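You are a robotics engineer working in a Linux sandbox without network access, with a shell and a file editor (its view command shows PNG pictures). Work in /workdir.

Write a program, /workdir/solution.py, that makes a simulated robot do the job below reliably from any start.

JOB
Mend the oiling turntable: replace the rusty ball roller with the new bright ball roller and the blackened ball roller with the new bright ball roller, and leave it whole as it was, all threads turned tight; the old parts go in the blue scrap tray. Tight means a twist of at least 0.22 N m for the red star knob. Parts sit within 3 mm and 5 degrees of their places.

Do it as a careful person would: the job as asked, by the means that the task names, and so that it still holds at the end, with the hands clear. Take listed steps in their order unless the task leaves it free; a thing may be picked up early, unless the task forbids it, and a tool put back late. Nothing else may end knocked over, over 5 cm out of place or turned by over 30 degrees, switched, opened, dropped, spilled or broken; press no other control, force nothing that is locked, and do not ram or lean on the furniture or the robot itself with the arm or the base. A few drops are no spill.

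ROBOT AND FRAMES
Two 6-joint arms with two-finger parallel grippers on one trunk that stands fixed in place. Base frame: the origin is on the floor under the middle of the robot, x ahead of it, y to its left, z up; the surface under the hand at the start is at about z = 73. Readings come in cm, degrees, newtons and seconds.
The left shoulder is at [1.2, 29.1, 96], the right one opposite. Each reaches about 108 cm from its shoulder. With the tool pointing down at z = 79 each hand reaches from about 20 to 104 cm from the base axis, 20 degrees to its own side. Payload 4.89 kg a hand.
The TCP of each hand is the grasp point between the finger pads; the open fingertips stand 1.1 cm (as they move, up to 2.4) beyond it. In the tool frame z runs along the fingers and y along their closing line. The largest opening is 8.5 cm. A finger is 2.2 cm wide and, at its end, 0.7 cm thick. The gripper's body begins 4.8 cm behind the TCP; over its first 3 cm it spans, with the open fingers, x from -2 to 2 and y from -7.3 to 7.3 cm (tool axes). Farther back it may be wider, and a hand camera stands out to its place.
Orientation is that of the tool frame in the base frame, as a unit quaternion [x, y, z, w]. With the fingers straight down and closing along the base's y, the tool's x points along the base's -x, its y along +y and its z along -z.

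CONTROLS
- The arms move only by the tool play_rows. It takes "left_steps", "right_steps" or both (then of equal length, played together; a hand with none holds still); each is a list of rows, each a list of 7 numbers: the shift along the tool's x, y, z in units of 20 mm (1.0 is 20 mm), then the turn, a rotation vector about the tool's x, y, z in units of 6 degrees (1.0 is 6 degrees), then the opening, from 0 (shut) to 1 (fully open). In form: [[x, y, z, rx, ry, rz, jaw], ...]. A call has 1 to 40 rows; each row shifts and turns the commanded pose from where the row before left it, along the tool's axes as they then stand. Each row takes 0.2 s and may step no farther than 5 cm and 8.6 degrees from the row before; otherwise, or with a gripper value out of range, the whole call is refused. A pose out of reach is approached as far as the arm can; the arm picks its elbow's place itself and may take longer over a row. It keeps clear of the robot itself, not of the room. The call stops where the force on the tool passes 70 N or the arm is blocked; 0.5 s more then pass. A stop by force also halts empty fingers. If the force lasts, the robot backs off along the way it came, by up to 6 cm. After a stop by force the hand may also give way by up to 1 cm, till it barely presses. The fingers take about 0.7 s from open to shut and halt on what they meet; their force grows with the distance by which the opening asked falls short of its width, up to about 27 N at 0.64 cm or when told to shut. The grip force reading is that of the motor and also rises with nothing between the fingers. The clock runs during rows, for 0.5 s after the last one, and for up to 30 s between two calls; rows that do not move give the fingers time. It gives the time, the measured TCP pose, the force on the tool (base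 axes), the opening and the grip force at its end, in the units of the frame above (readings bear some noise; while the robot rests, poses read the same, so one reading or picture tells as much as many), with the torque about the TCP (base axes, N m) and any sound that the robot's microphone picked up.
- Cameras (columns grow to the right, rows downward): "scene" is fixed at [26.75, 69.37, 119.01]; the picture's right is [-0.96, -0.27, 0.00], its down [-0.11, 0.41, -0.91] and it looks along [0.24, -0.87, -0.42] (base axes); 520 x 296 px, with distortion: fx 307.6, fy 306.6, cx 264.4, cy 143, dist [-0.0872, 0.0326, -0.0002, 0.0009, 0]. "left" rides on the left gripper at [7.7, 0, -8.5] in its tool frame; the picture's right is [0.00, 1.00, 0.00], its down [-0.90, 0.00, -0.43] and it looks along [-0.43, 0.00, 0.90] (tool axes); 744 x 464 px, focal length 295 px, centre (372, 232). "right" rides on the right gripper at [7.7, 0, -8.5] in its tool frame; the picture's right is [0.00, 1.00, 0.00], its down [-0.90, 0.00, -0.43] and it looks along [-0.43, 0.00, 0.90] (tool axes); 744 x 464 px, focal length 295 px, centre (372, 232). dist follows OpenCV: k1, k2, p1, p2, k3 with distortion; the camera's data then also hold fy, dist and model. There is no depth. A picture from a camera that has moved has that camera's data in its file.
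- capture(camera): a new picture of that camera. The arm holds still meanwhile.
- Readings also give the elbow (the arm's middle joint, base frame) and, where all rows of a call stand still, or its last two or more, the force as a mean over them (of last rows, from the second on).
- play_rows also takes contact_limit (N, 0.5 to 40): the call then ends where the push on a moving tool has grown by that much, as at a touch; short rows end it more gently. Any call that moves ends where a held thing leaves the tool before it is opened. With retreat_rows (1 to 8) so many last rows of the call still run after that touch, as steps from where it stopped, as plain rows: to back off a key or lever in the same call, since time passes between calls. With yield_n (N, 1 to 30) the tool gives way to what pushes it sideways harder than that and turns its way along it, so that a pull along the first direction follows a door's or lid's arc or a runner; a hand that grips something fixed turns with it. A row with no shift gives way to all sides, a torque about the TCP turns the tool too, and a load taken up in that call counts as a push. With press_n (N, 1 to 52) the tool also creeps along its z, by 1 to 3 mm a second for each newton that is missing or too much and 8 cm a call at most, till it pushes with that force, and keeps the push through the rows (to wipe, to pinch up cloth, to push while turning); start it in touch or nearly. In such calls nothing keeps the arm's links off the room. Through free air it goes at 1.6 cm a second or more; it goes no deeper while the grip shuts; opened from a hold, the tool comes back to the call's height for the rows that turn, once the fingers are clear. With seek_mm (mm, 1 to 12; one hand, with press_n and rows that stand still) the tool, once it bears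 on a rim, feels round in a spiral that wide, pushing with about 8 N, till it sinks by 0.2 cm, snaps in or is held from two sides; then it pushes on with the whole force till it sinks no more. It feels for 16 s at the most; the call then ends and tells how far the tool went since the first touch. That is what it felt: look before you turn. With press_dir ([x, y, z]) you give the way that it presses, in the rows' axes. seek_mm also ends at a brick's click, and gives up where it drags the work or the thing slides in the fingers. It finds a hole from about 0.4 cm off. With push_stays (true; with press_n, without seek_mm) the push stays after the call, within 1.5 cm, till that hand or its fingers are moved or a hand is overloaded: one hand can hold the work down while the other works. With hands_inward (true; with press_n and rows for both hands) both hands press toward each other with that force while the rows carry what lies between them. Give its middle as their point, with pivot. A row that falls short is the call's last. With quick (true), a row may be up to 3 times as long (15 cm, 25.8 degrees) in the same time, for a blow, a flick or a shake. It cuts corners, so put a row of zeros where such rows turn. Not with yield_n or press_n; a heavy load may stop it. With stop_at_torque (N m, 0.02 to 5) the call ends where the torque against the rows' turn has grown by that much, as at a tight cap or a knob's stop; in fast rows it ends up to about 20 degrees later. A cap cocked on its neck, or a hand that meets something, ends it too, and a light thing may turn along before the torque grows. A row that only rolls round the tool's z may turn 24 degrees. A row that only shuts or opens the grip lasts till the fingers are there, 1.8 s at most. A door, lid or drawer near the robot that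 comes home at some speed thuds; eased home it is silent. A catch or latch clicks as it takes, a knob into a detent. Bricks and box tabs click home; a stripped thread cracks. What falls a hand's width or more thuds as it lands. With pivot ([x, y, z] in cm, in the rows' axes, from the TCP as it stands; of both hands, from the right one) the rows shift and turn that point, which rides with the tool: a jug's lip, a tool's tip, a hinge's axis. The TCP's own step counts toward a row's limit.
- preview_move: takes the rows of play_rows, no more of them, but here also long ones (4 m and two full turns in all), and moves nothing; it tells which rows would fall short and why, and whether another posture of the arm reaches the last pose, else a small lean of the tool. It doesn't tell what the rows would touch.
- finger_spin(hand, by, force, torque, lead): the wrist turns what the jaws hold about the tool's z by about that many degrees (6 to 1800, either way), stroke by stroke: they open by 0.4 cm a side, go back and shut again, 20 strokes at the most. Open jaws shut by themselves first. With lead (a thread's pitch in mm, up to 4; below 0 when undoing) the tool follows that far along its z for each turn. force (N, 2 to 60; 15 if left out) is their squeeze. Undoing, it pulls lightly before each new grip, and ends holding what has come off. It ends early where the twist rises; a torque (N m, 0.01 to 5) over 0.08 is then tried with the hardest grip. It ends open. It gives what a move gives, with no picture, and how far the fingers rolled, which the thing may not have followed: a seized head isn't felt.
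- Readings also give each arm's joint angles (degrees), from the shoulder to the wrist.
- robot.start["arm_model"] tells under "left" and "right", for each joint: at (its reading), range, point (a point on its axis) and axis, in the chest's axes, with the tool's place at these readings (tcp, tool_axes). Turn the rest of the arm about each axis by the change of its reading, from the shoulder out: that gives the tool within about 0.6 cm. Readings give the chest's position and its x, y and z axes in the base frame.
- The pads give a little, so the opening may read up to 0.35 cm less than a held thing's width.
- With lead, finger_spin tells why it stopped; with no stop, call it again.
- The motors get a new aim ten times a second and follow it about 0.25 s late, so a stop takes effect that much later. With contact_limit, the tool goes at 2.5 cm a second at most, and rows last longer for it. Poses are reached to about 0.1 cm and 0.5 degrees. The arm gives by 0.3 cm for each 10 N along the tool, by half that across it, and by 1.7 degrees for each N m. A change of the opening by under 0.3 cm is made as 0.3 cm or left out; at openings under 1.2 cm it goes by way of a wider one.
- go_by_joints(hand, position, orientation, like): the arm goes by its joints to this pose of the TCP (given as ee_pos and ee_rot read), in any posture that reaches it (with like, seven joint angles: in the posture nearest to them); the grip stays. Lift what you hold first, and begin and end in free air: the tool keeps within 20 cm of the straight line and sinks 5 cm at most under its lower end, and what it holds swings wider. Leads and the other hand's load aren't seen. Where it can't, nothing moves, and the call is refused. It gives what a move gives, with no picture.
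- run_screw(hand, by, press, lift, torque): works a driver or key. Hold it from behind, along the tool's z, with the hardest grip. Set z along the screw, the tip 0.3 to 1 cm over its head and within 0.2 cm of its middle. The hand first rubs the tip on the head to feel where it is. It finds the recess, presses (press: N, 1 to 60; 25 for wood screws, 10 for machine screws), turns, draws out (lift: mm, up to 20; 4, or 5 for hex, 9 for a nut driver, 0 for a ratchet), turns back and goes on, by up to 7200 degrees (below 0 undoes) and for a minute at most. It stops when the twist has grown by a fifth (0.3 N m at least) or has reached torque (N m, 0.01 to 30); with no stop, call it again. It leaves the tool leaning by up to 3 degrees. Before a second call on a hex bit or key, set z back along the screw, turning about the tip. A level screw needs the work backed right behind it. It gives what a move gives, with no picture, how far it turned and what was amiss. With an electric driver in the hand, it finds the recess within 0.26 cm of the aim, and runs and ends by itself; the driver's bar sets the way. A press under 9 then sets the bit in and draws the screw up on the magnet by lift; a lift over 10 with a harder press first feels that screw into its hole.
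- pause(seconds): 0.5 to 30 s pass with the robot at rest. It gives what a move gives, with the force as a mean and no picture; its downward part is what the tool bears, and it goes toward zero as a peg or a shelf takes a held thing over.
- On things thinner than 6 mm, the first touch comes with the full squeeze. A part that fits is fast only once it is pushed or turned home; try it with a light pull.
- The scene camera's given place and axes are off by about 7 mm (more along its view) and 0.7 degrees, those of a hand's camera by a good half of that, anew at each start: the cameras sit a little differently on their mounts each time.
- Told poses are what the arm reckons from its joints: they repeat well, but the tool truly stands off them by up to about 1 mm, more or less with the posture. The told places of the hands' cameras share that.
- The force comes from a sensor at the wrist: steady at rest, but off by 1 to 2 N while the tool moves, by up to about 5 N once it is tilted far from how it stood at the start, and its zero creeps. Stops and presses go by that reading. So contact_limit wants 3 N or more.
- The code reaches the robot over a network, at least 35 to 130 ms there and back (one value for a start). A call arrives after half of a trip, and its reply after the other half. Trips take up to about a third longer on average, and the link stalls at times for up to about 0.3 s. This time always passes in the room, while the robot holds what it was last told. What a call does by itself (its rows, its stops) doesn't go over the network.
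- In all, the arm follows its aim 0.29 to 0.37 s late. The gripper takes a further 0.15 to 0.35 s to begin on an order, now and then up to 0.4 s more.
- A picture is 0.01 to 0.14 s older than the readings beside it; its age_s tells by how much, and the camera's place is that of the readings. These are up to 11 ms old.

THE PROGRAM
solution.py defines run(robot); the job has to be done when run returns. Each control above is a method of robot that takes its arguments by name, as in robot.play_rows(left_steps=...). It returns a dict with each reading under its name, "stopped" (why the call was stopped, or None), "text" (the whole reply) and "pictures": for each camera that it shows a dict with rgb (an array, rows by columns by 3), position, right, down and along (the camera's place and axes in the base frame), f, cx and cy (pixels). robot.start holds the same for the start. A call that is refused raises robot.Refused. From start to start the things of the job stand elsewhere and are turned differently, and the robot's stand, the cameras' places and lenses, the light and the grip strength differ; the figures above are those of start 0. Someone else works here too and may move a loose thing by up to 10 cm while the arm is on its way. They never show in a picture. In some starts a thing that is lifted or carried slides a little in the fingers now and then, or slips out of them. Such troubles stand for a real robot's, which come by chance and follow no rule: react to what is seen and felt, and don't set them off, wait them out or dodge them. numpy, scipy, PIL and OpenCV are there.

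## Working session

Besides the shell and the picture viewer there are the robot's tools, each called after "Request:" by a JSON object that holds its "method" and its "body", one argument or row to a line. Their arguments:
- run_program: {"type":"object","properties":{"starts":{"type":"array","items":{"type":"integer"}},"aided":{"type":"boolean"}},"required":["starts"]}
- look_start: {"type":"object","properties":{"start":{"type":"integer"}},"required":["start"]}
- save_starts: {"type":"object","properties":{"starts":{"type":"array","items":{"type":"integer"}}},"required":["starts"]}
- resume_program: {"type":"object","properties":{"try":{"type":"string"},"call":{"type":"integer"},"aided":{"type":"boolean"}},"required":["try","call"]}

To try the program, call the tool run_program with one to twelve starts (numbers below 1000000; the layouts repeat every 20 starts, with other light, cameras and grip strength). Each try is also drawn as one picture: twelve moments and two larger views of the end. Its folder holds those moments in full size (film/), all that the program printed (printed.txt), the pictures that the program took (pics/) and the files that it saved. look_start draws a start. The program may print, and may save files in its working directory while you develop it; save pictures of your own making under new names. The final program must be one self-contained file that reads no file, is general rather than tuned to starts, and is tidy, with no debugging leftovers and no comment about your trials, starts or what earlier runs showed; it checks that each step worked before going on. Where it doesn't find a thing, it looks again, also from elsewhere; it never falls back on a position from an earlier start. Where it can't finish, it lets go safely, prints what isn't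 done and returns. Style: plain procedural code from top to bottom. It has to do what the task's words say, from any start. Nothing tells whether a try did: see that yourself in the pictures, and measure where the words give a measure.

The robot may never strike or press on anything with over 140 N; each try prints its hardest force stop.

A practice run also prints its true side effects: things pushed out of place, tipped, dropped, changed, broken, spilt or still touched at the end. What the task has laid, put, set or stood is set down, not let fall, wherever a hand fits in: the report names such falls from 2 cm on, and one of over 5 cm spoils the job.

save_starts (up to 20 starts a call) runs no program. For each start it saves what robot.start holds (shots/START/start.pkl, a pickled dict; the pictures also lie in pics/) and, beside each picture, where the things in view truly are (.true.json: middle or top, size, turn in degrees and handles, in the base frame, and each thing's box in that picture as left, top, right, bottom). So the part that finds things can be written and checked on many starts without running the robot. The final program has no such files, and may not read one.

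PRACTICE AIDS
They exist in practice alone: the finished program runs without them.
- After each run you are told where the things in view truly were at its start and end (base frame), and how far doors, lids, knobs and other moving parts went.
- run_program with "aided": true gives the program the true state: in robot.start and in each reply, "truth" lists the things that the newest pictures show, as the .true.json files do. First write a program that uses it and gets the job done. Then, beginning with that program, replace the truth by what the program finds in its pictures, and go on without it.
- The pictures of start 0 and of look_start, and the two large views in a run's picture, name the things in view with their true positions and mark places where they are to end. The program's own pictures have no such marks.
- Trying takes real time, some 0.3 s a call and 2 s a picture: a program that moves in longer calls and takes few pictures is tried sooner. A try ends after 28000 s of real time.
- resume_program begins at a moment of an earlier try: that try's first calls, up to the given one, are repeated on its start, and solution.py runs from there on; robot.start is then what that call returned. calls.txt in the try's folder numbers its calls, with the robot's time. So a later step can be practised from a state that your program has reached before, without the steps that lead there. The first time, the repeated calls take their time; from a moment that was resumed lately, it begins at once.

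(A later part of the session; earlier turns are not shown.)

```bash
cd /workdir; wc -l src/*.py; cat src/a_head.py src/b_motion.py
```

```text
   99 src/a_head.py
  147 src/b_motion.py
  169 src/c_vision.py
  154 src/d_map.py
  275 src/e_find.py
  104 src/e_roller.py
  200 src/f_handle.py
  259 src/g_steps.py
   30 src/z_run.py
 1437 total
"""Mend the oiling turntable with the left hand.

Knob, washer and disc (with its bush) are parked on the bench, the two worn rollers are
exchanged, and the turntable is built up again. Lengths are in cm and angles in degrees.
A part's place is the middle of its underside, with its height counted from the bench.
"""
from types import SimpleNamespace

import cv2
import numpy as np
from scipy import ndimage
from scipy.optimize import least_squares
from scipy.spatial.transform import Rotation

UP = np.array([0, 0, 1.0])
DOWN = np.diag([-1.0, 1.0, -1.0])
CAMERA = np.array([7.69, 0.0, -8.47])
CAMERA_AXES = np.array([[0, -0.9024, -0.4309], [1, 0, 0], [0, -0.4309, 0.9024]])
ARM_FOOT = np.array([6.0, 42.0])
FULL_GAP = 8.5
YAWS = range(-170, 101, 10)
PITCH_RANGE = (-45, 33)  # positive is toward the camera's side
CLEAR = 15.5  # the empty hand passes over everything at this height

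# Colours as (brightness, red over blue, green over both) against the grey of the bench.
COLOURS = {'steel': (0.15, -0.03, 0.0), 'rust': (-0.45, 0.73, -0.1), 'soot': (-0.75, 0.16, 0.02),
           'wood': (-0.1, 0.42, 0.05), 'red': (-0.3, 1.05, -0.55), 'blue': (-0.5, -0.95, 0.03),
           'yellow': (-0.05, 1.25, 0.38), 'green': (-0.55, -0.25, 0.35)}

# rings: round edges as (radius, height); face: a band of one colour as (inner, outer radius, height);
# grip: the TCP's height over the part's underside; width: what the fingers close on.
ROLLER = dict(rings=[(1.4, 2.22), (0.71, 2.45)], face=(0.8, 1.3, 2.35), radius=1.4, top=2.8, grip=3.75, width=2.78)
PARTS = {name: SimpleNamespace(**part) for name, part in {
    'knob': dict(rings=[(0.43, 2.1)], face=(0.6, 1.5, 2.1), colour='red', radius=2.1, top=2.1, grip=2.65, width=3.9),
    'washer': dict(rings=[(1.68, 0.4), (0.457, 0.4)], face=(0.6, 1.5, 0.4), colour='steel', radius=1.7, top=0.4,
                   grip=2.2, width=3.38),
    'disc': dict(rings=[(9.5, 1.14), (2.2, 2.56)], face=(3.0, 6.0, 1.2), colour='wood', radius=9.5, top=1.2,
                 grip=3.5, width=4.4),
    'rusty roller': dict(ROLLER, colour='rust'),
    'blackened roller': dict(ROLLER, colour='soot'),
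    'first new roller': dict(ROLLER, colour='steel'),
    'second new roller': dict(ROLLER, colour='steel')}.items()}
BASE_RINGS = [(10.0, 2.63), (0.305, 9.2)]
POCKET_RINGS = [(1.16, 1.2)]
BUSH_RINGS = [(1.3, 5.2), (0.45, 5.2)]
POCKET_CIRCLE = 6.82
FLANGE = 1.71  # the middle of a roller's flange, over its foot
SEAT = {'roller': 1.5, 'bush': 2.7, 'disc': 4.3, 'washer': 7.9, 'knob': 8.3}
STUD_TOP = 9.2
THREAD = 0.125
TIGHT = 0.22

CELL = 0.4
MAP_X, MAP_Y = np.arange(12, 84, CELL), np.arange(-62, 58, CELL)
CELLS = np.stack(np.meshgrid(MAP_X, MAP_Y, indexing='ij'), -1)
LEVELS = np.r_[0:13, 14:22:2]
UNSEEN = 28.0


class Mishap(Exception):
    """A step went wrong in a way that a new look and another try may mend."""


class Unfinished(Exception):
    """The job cannot go on."""


import time  # dev
T0 = time.time()  # dev
def log(job, *words):  # dev
    with open('log.txt', 'a') as f:  # dev
        print('%6.1f' % job.last['clock'], '#%d' % getattr(job, 'calls', 0), *[np.round(w, 2) if isinstance(w, (float, np.ndarray)) else w for w in words], file=f)  # dev
def true(job, name):  # dev
    key = {'first new roller': 'bright', 'second new roller': 'bright', 'rusty roller': 'rusty', 'blackened roller': 'blackened'}.get(name, name)  # dev
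    found = [t for t in getattr(job, 'truth', None) or [] if key in t['name'] and 'centre' in t]  # dev
    ref = job.places[name][:2] if name in job.places and name != getattr(job.held, 'name', None) else tcp(job)[:2]  # dev
    found.sort(key=lambda t: np.hypot(*(np.array(t['centre'][:2]) - ref)))  # dev
    return 'T %s y%s t%s' % (found[0]['centre'], found[0].get('yaw'), found[0].get('tilt')) if found else 'T -'  # dev
def true_offset(job, view):  # dev
    key = {'first new roller': 'bright', 'second new roller': 'bright', 'rusty roller': 'rusty', 'blackened roller': 'blackened'}.get(job.held.name, job.held.name)  # dev
    found = sorted([t for t in getattr(job, 'truth', None) or [] if key in t['name'] and 'centre' in t], key=lambda t: np.linalg.norm(np.array(t['centre']) - view.position))  # dev
    half = {'knob': 1.05, 'washer': 0.2, 'disc': 3.5}.get(key, 1.4)  # dev
    return 'T %s t%s' % ((view.axes.T @ (np.array(found[0]['centre']) - [0, 0, half] - view.position) + CAMERA).round(2), found[0].get('tilt')) if found else 'T -'  # dev
def feel(job):  # dev
    r = job.last  # dev
    return 'p %s F %s Tz %s gap %s gf %s J7 %s %s' % (tcp(job).round(2), r['left_force'], r['left_torque'][2], gap(job), r['left_gripper_force'], wrist(job), (r['stopped'] or '')[:70])  # dev
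np.set_printoptions(suppress=True)  # dev
DROPS = {'knob': [1]}  # dev
def dev_drop(job, goal, height):  # dev
    name = job.held.name  # dev
    if hasattr(job.held, 'dropped') or not DROPS.get(name) or not job.held.upright: return  # dev
    job.held.dropped = True  # dev
    if not DROPS[name].pop(0): return  # dev
    if not hasattr(job, 'rng'): job.rng = np.random.default_rng(int(abs(job.mount[0]) * 1e6))  # dev
    u = job.rng.random(6)  # dev
    rows = line_rows(tcp(job), axes(job), tcp(job) + [0, 0, 1.0 + 3.0 * u[0]], axes(job), 1.5)  # dev
    log(job, 'DROPPING', name, 1.0 + 3.0 * u[0], feel(job))  # dev
    job.robot.play_rows(left_steps=with_jaw(rows, 0) + with_jaw([np.zeros(6)], PARTS[name].width + 0.6) + with_jaw([[0, 0, -0.75, 0, 0, 0]] * 2, PARTS[name].width + 0.6)); job.calls += 1  # dev
    move(job, tcp(job) + [0, 0, 1])  # dev

# ---------------------------------------------------------------- moving the hand

def hand_axes(yaw, pitch=0.0):
    return Rotation.from_euler('ZY', [yaw, -pitch], degrees=True).as_matrix() @ DOWN


def tcp(job):
    return np.array(job.last['left_ee_pos'], float) - [0, 0, job.bench]


def axes(job):
    return Rotation.from_quat(job.last['left_ee_rot']).as_matrix()


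def gap(job):
    return job.last['left_finger_gap']


def wrist(job):
    return job.last['left_joint angles'][-1]


def heading(job):
    """The hand's yaw, counted on past a half turn as the wrist joint is."""
    side = axes(job)[:, 1]
    yaw = np.degrees(np.arctan2(-side[0], side[1]))
    return yaw + 360 * round((wrist(job) - job.last['left_joint angles'][0] - yaw) / 360)


def fingertip(opening):
    """How far the fingertips stand beyond the TCP."""
    return 1.08 + 5.7 * (np.sqrt(1 - (opening / 11.4 - 0.087) ** 2) - 0.753)


def with_jaw(rows, opening):
    return [[*map(float, row), float(opening / FULL_GAP)] for row in rows]


def play(job, rows, **options):
    """Play rows at the present opening. Returns whether they were stopped; notices a lost part."""
    for first in range(0, len(rows), 40):
        job.last = job.robot.play_rows(left_steps=with_jaw(rows[first:first + 40], job.opening), **options)
        job.calls += 1  # dev
        if 'microphone' in job.last['text'] or 'sound' in job.last['text']: log(job, 'SOUND', [l for l in job.last['text'].split('\n') if 'microphone' in l or 'sound' in l])  # dev
        if job.last['stopped'] and 'as was asked' not in job.last['stopped'] and 'amount asked' not in job.last['stopped']: log(job, 'STOP', job.last['stopped'], feel(job))  # dev
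        if job.held and (gap(job) < PARTS[job.held.name].width - 1.0 or 'left the tool' in (job.last['stopped'] or '')):
            name, job.held = job.held.name, None
            job.places[name] = np.r_[tcp(job)[:2], 0]
            raise Mishap(f'the {name} left the fingers')
        if job.last['stopped']:
            return True
    return False


def line_rows(start, start_axes, goal, goal_axes, step, swing=8):
    turn = Rotation.from_matrix(start_axes.T @ goal_axes).as_rotvec()
    count = int(np.ceil(max(1, np.linalg.norm(goal - start) / step, np.degrees(np.linalg.norm(turn)) / swing)))
    shift = start_axes.T @ (goal - start) / count / 2
    return [np.r_[Rotation.from_rotvec(-turn * i / count).apply(shift), np.degrees(turn) / count / 6]
            for i in range(count)]


def move(job, goal, step=4.0, **options):
    """Take the TCP along a straight line into the aimed attitude. Returns whether it arrived."""
    goal = np.array(goal, float)
    rows = line_rows(tcp(job), axes(job), goal, hand_axes(job.yaw, job.pitch), step)
    if np.linalg.norm(rows[-1][:3]) > 0.5 and not options:
        rows.append(np.zeros(6))
    return not play(job, rows, **options) and np.linalg.norm(tcp(job) - goal) < 0.6


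def go(job, goal, step=4.0):
    """Get to a place or raise. A held part is lowered only so fast that a touch stops it."""
    sinking = job.held and goal[2] < tcp(job)[2] - 0.5
    if (sinking or not move(job, goal, step)) and not move(job, goal, 0.5, contact_limit=5):
        log(job, 'SHORT', np.array(goal), job.last['text'].replace('\n', ' | ')[:900])  # dev
        raise Mishap('the hand did not get where it was sent')


def settle(job, goal, within=0.06):
    """Correct the hand's place until it is right to a fraction of a millimetre."""
    for _ in range(6):
        go(job, goal, 1.5)
        if np.linalg.norm((tcp(job) - goal)[:2]) < within:
            break


def lower(job, goal, force=4.0, step=0.4):
    """Go down gently until something is touched; returns how far above the goal that was."""
    move(job, goal, step, contact_limit=force)
    return tcp(job)[2] - goal[2]


def roll(job, by, advance=0.0, **options):
    """Turn about the fingers' axis, clockwise as seen from above."""
    count = int(np.ceil(abs(by) / 24))
    stopped = play(job, [[0, 0, advance / count / 2, 0, 0, by / count / 6]] * count, **options)
    job.yaw = heading(job)
    return stopped


def turn_to(job, yaw, pitch=0.0):
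    """Aim at a new attitude. A wide turn is made on the spot, the rest with the next move."""
    if abs(heading(job) - yaw) > 30:
        if abs(job.pitch) > 3:
            job.pitch = 0.0
            move(job, tcp(job))
        roll(job, heading(job) - yaw)
    job.yaw, job.pitch = yaw, pitch


def rise(job, height=CLEAR):
    if tcp(job)[2] < height - 0.3:
        go(job, np.r_[tcp(job)[:2], height], 1.5 if job.held else 3.0)


def set_opening(job, opening):
    if opening > 0:
        job.held = None
    if opening != job.opening:
        job.opening = opening
        play(job, [np.zeros(6)])


def within_reach(job, goal, yaw, pitch):
    """Whether the hand can turn to this attitude where it is, go over the goal and come down on it."""
    here, level, aimed = tcp(job), hand_axes(yaw), hand_axes(yaw, pitch)
    above = np.r_[goal[:2], max(goal[2], min(here[2], CLEAR))]
    rows = line_rows(here, axes(job), here, hand_axes(heading(job)), 400, 180)
    rows.append([0, 0, 0, 0, 0, (heading(job) - yaw) / 6])
    rows += line_rows(here, level, above, aimed, 400, 180) + line_rows(above, aimed, goal, aimed, 400, 180)
    job.calls += 1  # dev
    return 'every row is in reach' in job.robot.preview_move(left_steps=with_jaw(rows, job.opening))['text']


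def park_right_hand(job):
    """Stand the idle arm upright, with its shoulder turned away from the bench."""
    here = np.array(job.last['right_ee_pos'], float)
    frame = Rotation.from_quat(job.last['right_ee_rot']).as_matrix()
    above, parked = np.array([55.0, -35.0, 125.0]), np.array([34.0, -20.0, 145.0])
    rows = line_rows(here, frame, above, frame, 4) + line_rows(above, frame, parked, frame, 4)
    job.last = job.robot.play_rows(right_steps=with_jaw(rows, FULL_GAP))
    job.calls += 1  # dev
    if np.linalg.norm(job.last['right_ee_pos'] - parked) > 5:
        raise Unfinished('the right arm did not get out of the way')
```

```bash
cd /workdir; cat src/c_vision.py src/d_map.py
```

```text
# ---------------------------------------------------------------- pictures, colours and round edges

def look(job):
    reply = job.robot.capture(camera='left')
    job.truth = reply.get('truth'); job.calls += 1  # dev
    picture = reply['pictures']['left']
    frame = np.column_stack([picture['right'], picture['down'], picture['along']])
    return SimpleNamespace(
        image=cv2.GaussianBlur(picture['rgb'].astype(np.float32), (0, 0), 0.6),
        position=np.array(picture['position']), f=picture['f'], middle=np.array([picture['cx'], picture['cy']]),
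        frame=frame, axes=frame @ CAMERA_AXES.T, gap=gap(job))


def in_hand(job, view, offsets):
    """Where points that ride with the tool were when this picture was taken."""
    return view.position - [0, 0, job.bench] + (offsets - CAMERA) @ view.axes.T


def project(job, view, points):
    """Pixels of points, allowing for the camera's true shift and turn from its told pose."""
    told = (points + [0, 0, job.bench] - view.position) @ view.frame
    seen = (told - job.mount[:3]) @ Rotation.from_rotvec(job.mount[3:]).as_matrix()
    return view.middle + view.f * seen[..., :2] / np.maximum(seen[..., 2:], 0.1)


def sample(image, pixels, border=cv2.BORDER_REPLICATE):
    return cv2.remap(image.astype(np.float32, copy=False), pixels.astype(np.float32), None, cv2.INTER_CUBIC,
                     borderMode=border)


def plane(xs, ys, height):
    return np.stack(np.meshgrid(xs, ys, [height], indexing='ij'), -1)[:, :, 0]


def circle(angles, centre, radius, lean=np.eye(3)):
    return centre + radius * np.stack([np.cos(angles), np.sin(angles), 0 * angles], -1) @ lean.T


def unhidden(job, view):
    """The pixels that the hand itself does not cover."""
    half, tip = view.gap / 2, fingertip(view.gap)
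    finger = [(half - 0.2, tip + 0.2), (half + 1.0, tip + 0.2), (half - 0.2, tip - 4), (half + 2.0, tip - 4)]
    link = [(half + 0.2, tip - 3.8), (half + 2.2, tip - 3.6), (7.0, -6.8), (1.5, -8)]
    blocks = [[(x, side * y, z) for x in (-wide, wide) for y, z in outline]
              for side in (-1, 1) for wide, outline in ((1.3, finger), (1.7, link))]
    blocks.append([(x, y, z) for x in (-2, 2.2) for y in (-4, 4) for z in (-5.6, -8)])
    hand = np.zeros(view.image.shape[:2], np.uint8)
    for block in blocks:
        corners = project(job, view, in_hand(job, view, np.array(block)))
        cv2.fillConvexPoly(hand, cv2.convexHull(np.clip(corners, -3000, 3000).astype(np.int32)), 1)
    return ~ndimage.binary_dilation(hand, iterations=4)


def in_sight(job, view, points):
    return sample(unhidden(job, view), project(job, view, points), cv2.BORDER_CONSTANT) > 0.5


def tints(image):
    """Brightness and two colour differences, all as logarithms."""
    red, green, blue = np.moveaxis(np.log(np.maximum(image, 0) + 12.0), -1, 0)
    return np.stack([(red + green + blue) / 3, red - blue, green - (red + blue) / 2], -1)


def colour_mask(job, image, colour):
    """Where an image is nearer to this colour than to any other."""
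    seen = (tints(image) - job.grey).astype(np.float32)
    apart = {name: ((seen - np.float32(tint)) ** 2) @ np.float32([0.25, 1, 4]) for name, tint in COLOURS.items()}
    return apart[colour] <= np.minimum.reduce(list(apart.values()))


def shows(job, view, points, colour):
    return colour_mask(job, sample(view.image, project(job, view, points)), colour)


def ring_map(job, view, xs, ys, radius, height):
    """For each place on a level, how well the picture's edges follow a circle round it (up to 1)."""
    cell = xs[1] - xs[0]
    pad = int(radius / cell) + 3
    wider = [v[0] + cell * np.arange(-pad, len(v) + pad) for v in (xs, ys)]
    level = sample(view.image, project(job, view, plane(*wider, height)))
    gx, gy = cv2.Sobel(level, -1, 0, 1) / 8, cv2.Sobel(level, -1, 1, 0) / 8
    xx, yy, xy = (gx * gx).sum(2), (gy * gy).sum(2), (gx * gy).sum(2)
    strength = xx + yy + (60 * cell) ** 2
    dx, dy = np.mgrid[-pad:pad + 1, -pad:pad + 1] * cell
    weight = np.exp(-0.5 * ((np.hypot(dx, dy) - radius) / (0.6 * cell)) ** 2)
    weight, angle = weight / weight.sum(), 2 * np.arctan2(dy, dx)
    score = (cv2.filter2D((xx - yy) / strength, -1, weight * np.cos(angle))
             + cv2.filter2D(2 * xy / strength, -1, weight * np.sin(angle)))
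    return score[pad:-pad, pad:-pad]


def rings_map(job, view, xs, ys, rings, foot):
    return np.mean([ring_map(job, view, xs, ys, radius, foot + height) for radius, height in rings], 0)


def best_rings(job, views, rings, near, span, cell, feet=None):
    """The place near a point that best shows these rings, and its score."""
    xs, ys = (v + np.arange(-span, span, cell) for v in near[:2])
    feet = [near[2]] if feet is None else feet
    score = np.array([np.mean([rings_map(job, view, xs, ys, rings, foot) for view in views], 0) for foot in feet])
    k, i, j = np.unravel_index(score.argmax(), score.shape)
    return np.array([xs[i], ys[j], feet[k]]), score[k, i, j]


def ring_edges(job, view, ring, reach):
    """The strongest edges within reach pixels of a circle: their angles, pixels and normals."""
    angles = np.linspace(0, 2 * np.pi, 120 if ring[1] > 3 else 40, endpoint=False)
    pixels = project(job, view, circle(angles, *ring))
    along = project(job, view, circle(angles + 1e-3, *ring)) - pixels
    normals = along[:, ::-1] * [1, -1] / np.linalg.norm(along, axis=1)[:, None]
    offsets = np.arange(-reach, reach + 0.01, 0.25)
    outer, inner = (sample(view.image, pixels[:, None] + (offsets[:, None] + half) * normals[:, None])
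                    for half in (0.5, -0.5))
    slope = np.linalg.norm(outer - inner, axis=2)
    peak, row = slope.argmax(1), np.arange(len(angles))
    good = (peak > 0) & (peak < len(offsets) - 1) & (slope.max(1) > 5)
    good &= ((pixels > 4) & (pixels < np.array(view.image.shape[1::-1]) - 5)).all(1)
    peak = np.clip(peak, 1, len(offsets) - 2)
    before, at, after = (slope[row, peak + k] for k in (-1, 0, 1))
    offset = offsets[peak] + 0.25 * np.clip((before - after) / (2 * (before - 2 * at + after) - 1e-6), -1, 1)
    return angles[good], (pixels + offset[:, None] * normals)[good], normals[good]


def soften(errors, scale):
    """Errors as a least-squares fit should count them: those far beyond the scale hardly pull."""
    return np.sign(errors) * np.sqrt(np.log1p((errors / scale) ** 2))


def fit_edges(views, model, guess, spreads, reaches):
    """Adjust the numbers of a model, which gives a camera and circles, until the circles lie on edges.

    Returns the numbers and the share of the circles' outline that agrees with them.
    """
    numbers = guess
    for reach in reaches:
        camera, rings = model(numbers)
        edges = [[ring_edges(camera, view, ring, min(reach, 2.5 + ring[1])) for ring in rings] for view in views]

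        def errors(trial):
            camera, rings = model(trial)
            return np.concatenate([
                soften(((project(camera, view, circle(angles, *ring)) - pixels) * normals).sum(1), 0.4)
                for view, found in zip(views, edges) for ring, (angles, pixels, normals) in zip(rings, found)])

        numbers = least_squares(lambda trial: np.r_[errors(trial), (trial - guess) / spreads], numbers).x
    outline = len(views) * sum(120 if ring[1] > 3 else 40 for ring in rings)
    return numbers, np.sum(abs(errors(numbers)) < 1.2) / outline


def fit_rings(job, views, rings, foot, height_spread=1e-3, lean=0.0, lean_spread=1e-3):
    """Refine a round part's place, and its lean about the hand's closing line."""
    def model(numbers):
        turned = Rotation.from_rotvec(np.radians(numbers[3]) * views[-1].axes[:, 1]).as_matrix()
        return job, [(numbers[:3] + height * turned[:, 2], radius, turned) for radius, height in rings]

    numbers, share = fit_edges(views, model, np.r_[foot, lean], np.array([1, 1, height_spread, lean_spread]), (3, 2, 1.25))
    return numbers[:3], numbers[3], share


def measure(job, views, rings, near, span=0.8):
    """The exact place of rings that are expected near a point and at its height."""
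    foot, score = best_rings(job, views, rings, near, span, 0.06 if span < 1.5 else 0.12)
    foot, _, share = fit_rings(job, views, rings, foot)
    log(job, '   measure', rings[0], foot, 'moved', foot - near, 'score', float(score), 'share', float(share))  # dev
    if score < 0.2:
        raise Mishap('a part is not where it was last seen')
    return foot


# ---------------------------------------------------------------- what stands on the bench

def bare_bench(job, view):
    """The pixels that show the bare grey bench (the widest smooth patch of that colour), and its tint."""
    smooth = cv2.GaussianBlur(view.image, (0, 0), 0.9)
    tint = tints(smooth)
    light = np.ascontiguousarray(tint[..., 0])
    slope = np.hypot(cv2.Sobel(light, -1, 1, 0), cv2.Sobel(light, -1, 0, 1)) / 8
    seen = unhidden(job, view)
    usual = np.zeros(3)
    for spread in (0.25, 0.1, 0.06):
        off = np.linalg.norm((tint - usual) * [0, 1, 2], axis=2)
        grey = seen & (slope < 0.028) & (off < spread) & (light > 4.3)
        if grey.sum() < 3000:
            return np.zeros_like(seen), np.full(3, np.nan)
        usual = np.median(tint[grey], 0)
    slack = np.clip((255 - smooth.max(2)) / 30, 0.3, 1)  # contrast fades where the picture is nearly white
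    weakest = np.argmin([usual[1] / 2, usual[2], -usual[1] / 2])
    bench = np.exp([usual[1] / 2, usual[2], -usual[1] / 2])
    expected = tints(np.minimum((smooth[..., [weakest]] + 12) * bench / bench[weakest] - 12, 255))
    alike = seen & (np.linalg.norm((tint - expected) * [0, 1, 2], axis=2) < 0.13 * slack) & (light > usual[0] - 0.8)
    labels, _ = ndimage.label(ndimage.binary_opening(alike & (slope < 0.028 * slack), iterations=2))
    bare = labels == 1 + np.bincount(labels.ravel(), minlength=2)[1:].argmax()
    bare = ndimage.binary_dilation(bare, iterations=5, mask=alike & (slope < 0.06 * slack))
    holes, count = ndimage.label(~bare)
    specks = (np.bincount(holes.ravel()) < 120) & (ndimage.maximum(slope / slack, holes, np.arange(count + 1)) < 0.08)
    return bare | specks[holes], usual


def distances(place):
    return np.linalg.norm(CELLS - place[:2], axis=2)


def cones(job, foot):
    angles = np.radians(job.cone_angle + np.array([0, 120, 240]))
    return circle(angles, foot, 7.5)


def tray_offsets(job, points):
    """How far points lie from the tray's middle, along its length and across it."""
    return abs((points[..., :2] - job.tray.middle) @ job.tray.axes)


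def map_bench(job, views):
    """How high things may stand in each cell: the lowest level there through which bare bench is seen."""
    job.heights = np.full(CELLS.shape[:2], UNSEEN)
    for view in views:
        bare, _ = bare_bench(job, view)
        for level in LEVELS:
            free = sample(bare, project(job, view, plane(MAP_X, MAP_Y, level)), cv2.BORDER_CONSTANT) > 0.6
            job.heights[free & (job.heights > level)] = level
    job.heights[:np.argmax((job.heights == 0).sum(1) > 120)] = 0.5  # nothing stands before the bench's front edge
    job.heights[distances(job.stud) < 10.6] = 0
    job.heights[(tray_offsets(job, CELLS) < [7.3, 5.8]).all(2)] = 0
    for name, foot in job.places.items():
        reach, under = (3.6, 1.8) if 0.3 < foot[2] < 1 else (PARTS[name].radius + 0.6, 0)
        near = distances(foot) < reach
        job.heights[near] = np.minimum(job.heights[near], under)
    labels, _ = ndimage.label(job.heights > 0)
    slender = (np.bincount(labels.ravel())[labels] * CELL ** 2 < 10) & (job.heights >= 4) & (distances(job.stud) > 13)
    job.heights[slender] = np.maximum(job.heights[slender], 12)  # the top of a slender thing is easily missed


def obstacles(job, without=None):
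    """The map with the things of the job standing where they were last seen."""
    posts = [(job.stud, 10.0, 2.7), (job.stud, 0.7, STUD_TOP)]
    for name, foot in job.places.items():
        if name != without:
            posts.append((foot, PARTS[name].radius, foot[2] + PARTS[name].top))
        if name == 'disc' and not (job.held and job.held.name == name):
            posts += [(cone, radius, foot[2] + top) for cone in cones(job, foot) for radius, top in ((1.4, 4), (0.8, 7))]
            posts += [] if name == without else [(foot, 2.2, foot[2] + (2.7 if foot[2] > 3 else 5.2))]
    heights = job.heights.copy()
    offsets = tray_offsets(job, CELLS)
    heights[(offsets < [6.7, 5.2]).all(2)] = 3.0
    heights[(offsets < [6.0, 4.5]).all(2)] = 0.4
    for place, radius, top in posts:
        heights = np.maximum(heights, top * (distances(place) <= radius + CELL / 2))
    return heights


def free_spot(job, name, room, reserved=None):
    """The spot nearest to the turntable with about this much bare bench all round it."""
    bare = obstacles(job, name) == 0
    if reserved is not None:
        bare &= distances(reserved) > PARTS['disc'].radius + 0.5
    free = ndimage.distance_transform_edt(np.pad(bare, 1))[1:-1, 1:-1] * CELL
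    handy = (CELLS[..., 0] > 28) & (distances(ARM_FOOT) > 34) & (distances(ARM_FOOT) < 85)
    cramped = 12 * np.maximum(room - free, 0) + 200 * np.maximum(PARTS[name].radius + 1.2 - free, 0)
    cost = np.where(handy, distances(job.stud) + cramped, np.inf)
    best = np.unravel_index(cost.argmin(), cost.shape)
    log(job, 'spot', name, CELLS[best], 'free', float(free[best]))  # dev
    if free[best] < PARTS[name].radius - 0.2:
        raise Unfinished(f'there is no room on the bench for the {name}')
    return np.r_[CELLS[best], 0]


def hand_outline(opening, with_arm):
    """Points on the underside of the hand, and round the wrist if it leans far over, in the tool's frame."""
    half, tip = opening / 2, fingertip(opening)
    side = [(1.1, half + 0.8, tip), (0, half + 0.8, tip), (1.1, half, tip), (1.2, half + 1.3, tip - 2),
            (1.3, half + 2, tip - 3.5), (1.7, half / 2 + 4.2, -3.2), (2, 6.3 + 0.12 * opening, -4.8),
            (0, 6.3 + 0.12 * opening, -4.8), (2, 2, -4.8), (3.8, 3.8, -7)]
    arm = [(4.5, 2.5, -10.5), (5, 2.5, -14), (6, 3, -18), (9, 2, -22), (8, 7, -22), (12, 3, -24)]
    camera = [(x, y, -6.3) for x in (6, 9.5) for y in (-2.2, 0, 2.2)]
    return np.array([(a * x, b * y, z) for x, y, z in side + arm * with_arm for a in (-1, 1) for b in (-1, 1)] + camera)


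def all_round(pitches, liked=0.0):
    return [(yaw, pitch, 0.002 * abs(yaw - liked) + 0.1 * abs(pitch - pitches[0])) for pitch in pitches for yaw in YAWS]


def choose_attitude(job, name, point, offset, attitudes, enough=2.0):
    """Of some (yaw, pitch, dislike), the one in reach that gives the open hand most room.

    The hand is to bring the place at offset, in the tool's frame, to the point.
    """
    heights = obstacles(job, name)
    levels = np.unique(heights)
    room_over = CELL * np.array([ndimage.distance_transform_edt(heights <= level) for level in levels])
    options = []
    for yaw, pitch, dislike in attitudes:
        outline = hand_outline(PARTS[name].width + 1.6, bool(abs(pitch) > 20)) - offset
        dislike += sum(abs(yaw - other) < 25 for other in job.blocked_yaws)
        x, y, z = (point + outline @ hand_axes(yaw, pitch).T).T
        level = np.searchsorted(levels[1:], z - 0.1)
        room = ndimage.map_coordinates(room_over, [level, (x - MAP_X[0]) / CELL, (y - MAP_Y[0]) / CELL], order=1, mode='nearest')
        options.append((min(room.min(), enough) + 0.4 * np.minimum(room, enough).mean() - dislike, room.min(), yaw, pitch))
    for _, room, yaw, pitch in sorted(options, reverse=True):
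        if within_reach(job, point - hand_axes(yaw, pitch) @ offset, yaw, pitch):
            log(job, 'attitude', name, float(yaw), float(pitch), 'room', float(room))  # dev
            return yaw, pitch
    raise Unfinished(f'the hand cannot reach the place of the {name}')


def carry(job, goal):
    """Take the held part over a place, no higher than it takes to pass over what is in the way."""
    part = PARTS[job.held.name]
    start, way = tcp(job)[:2], goal[:2] - tcp(job)[:2]
    along = np.clip((CELLS - start) @ way / max(way @ way, 1e-6), 0, 1)
    aside = np.linalg.norm(CELLS - start - along[..., None] * way, axis=2)
    heights = np.clip(obstacles(job, job.held.name), 4.3, 11.5)
    hang = job.held.offset[2] + (1.65 if job.held.name == 'disc' else 0)
    height = 1.0 + max(heights[aside < reach].max() + under
                       for reach, under in ((max(part.radius + 0.5, 3.8), hang), (7.5, -1.5), (10.5, -6.0)))
    dev_drop(job, goal, height)  # dev
    rise(job, height)
    swing = np.angle(complex(*(start - ARM_FOOT)) / complex(*(goal[:2] - ARM_FOOT)), deg=True)
    excess = wrist(job) + 1.3 * swing - np.clip(wrist(job) + 1.3 * swing, -165, 165)
    turn_to(job, job.yaw - excess, job.pitch)
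    go(job, np.r_[goal[:2], max(height, tcp(job)[2])], 2.0)
    log(job, 'carried', job.held.name, feel(job))  # dev
```

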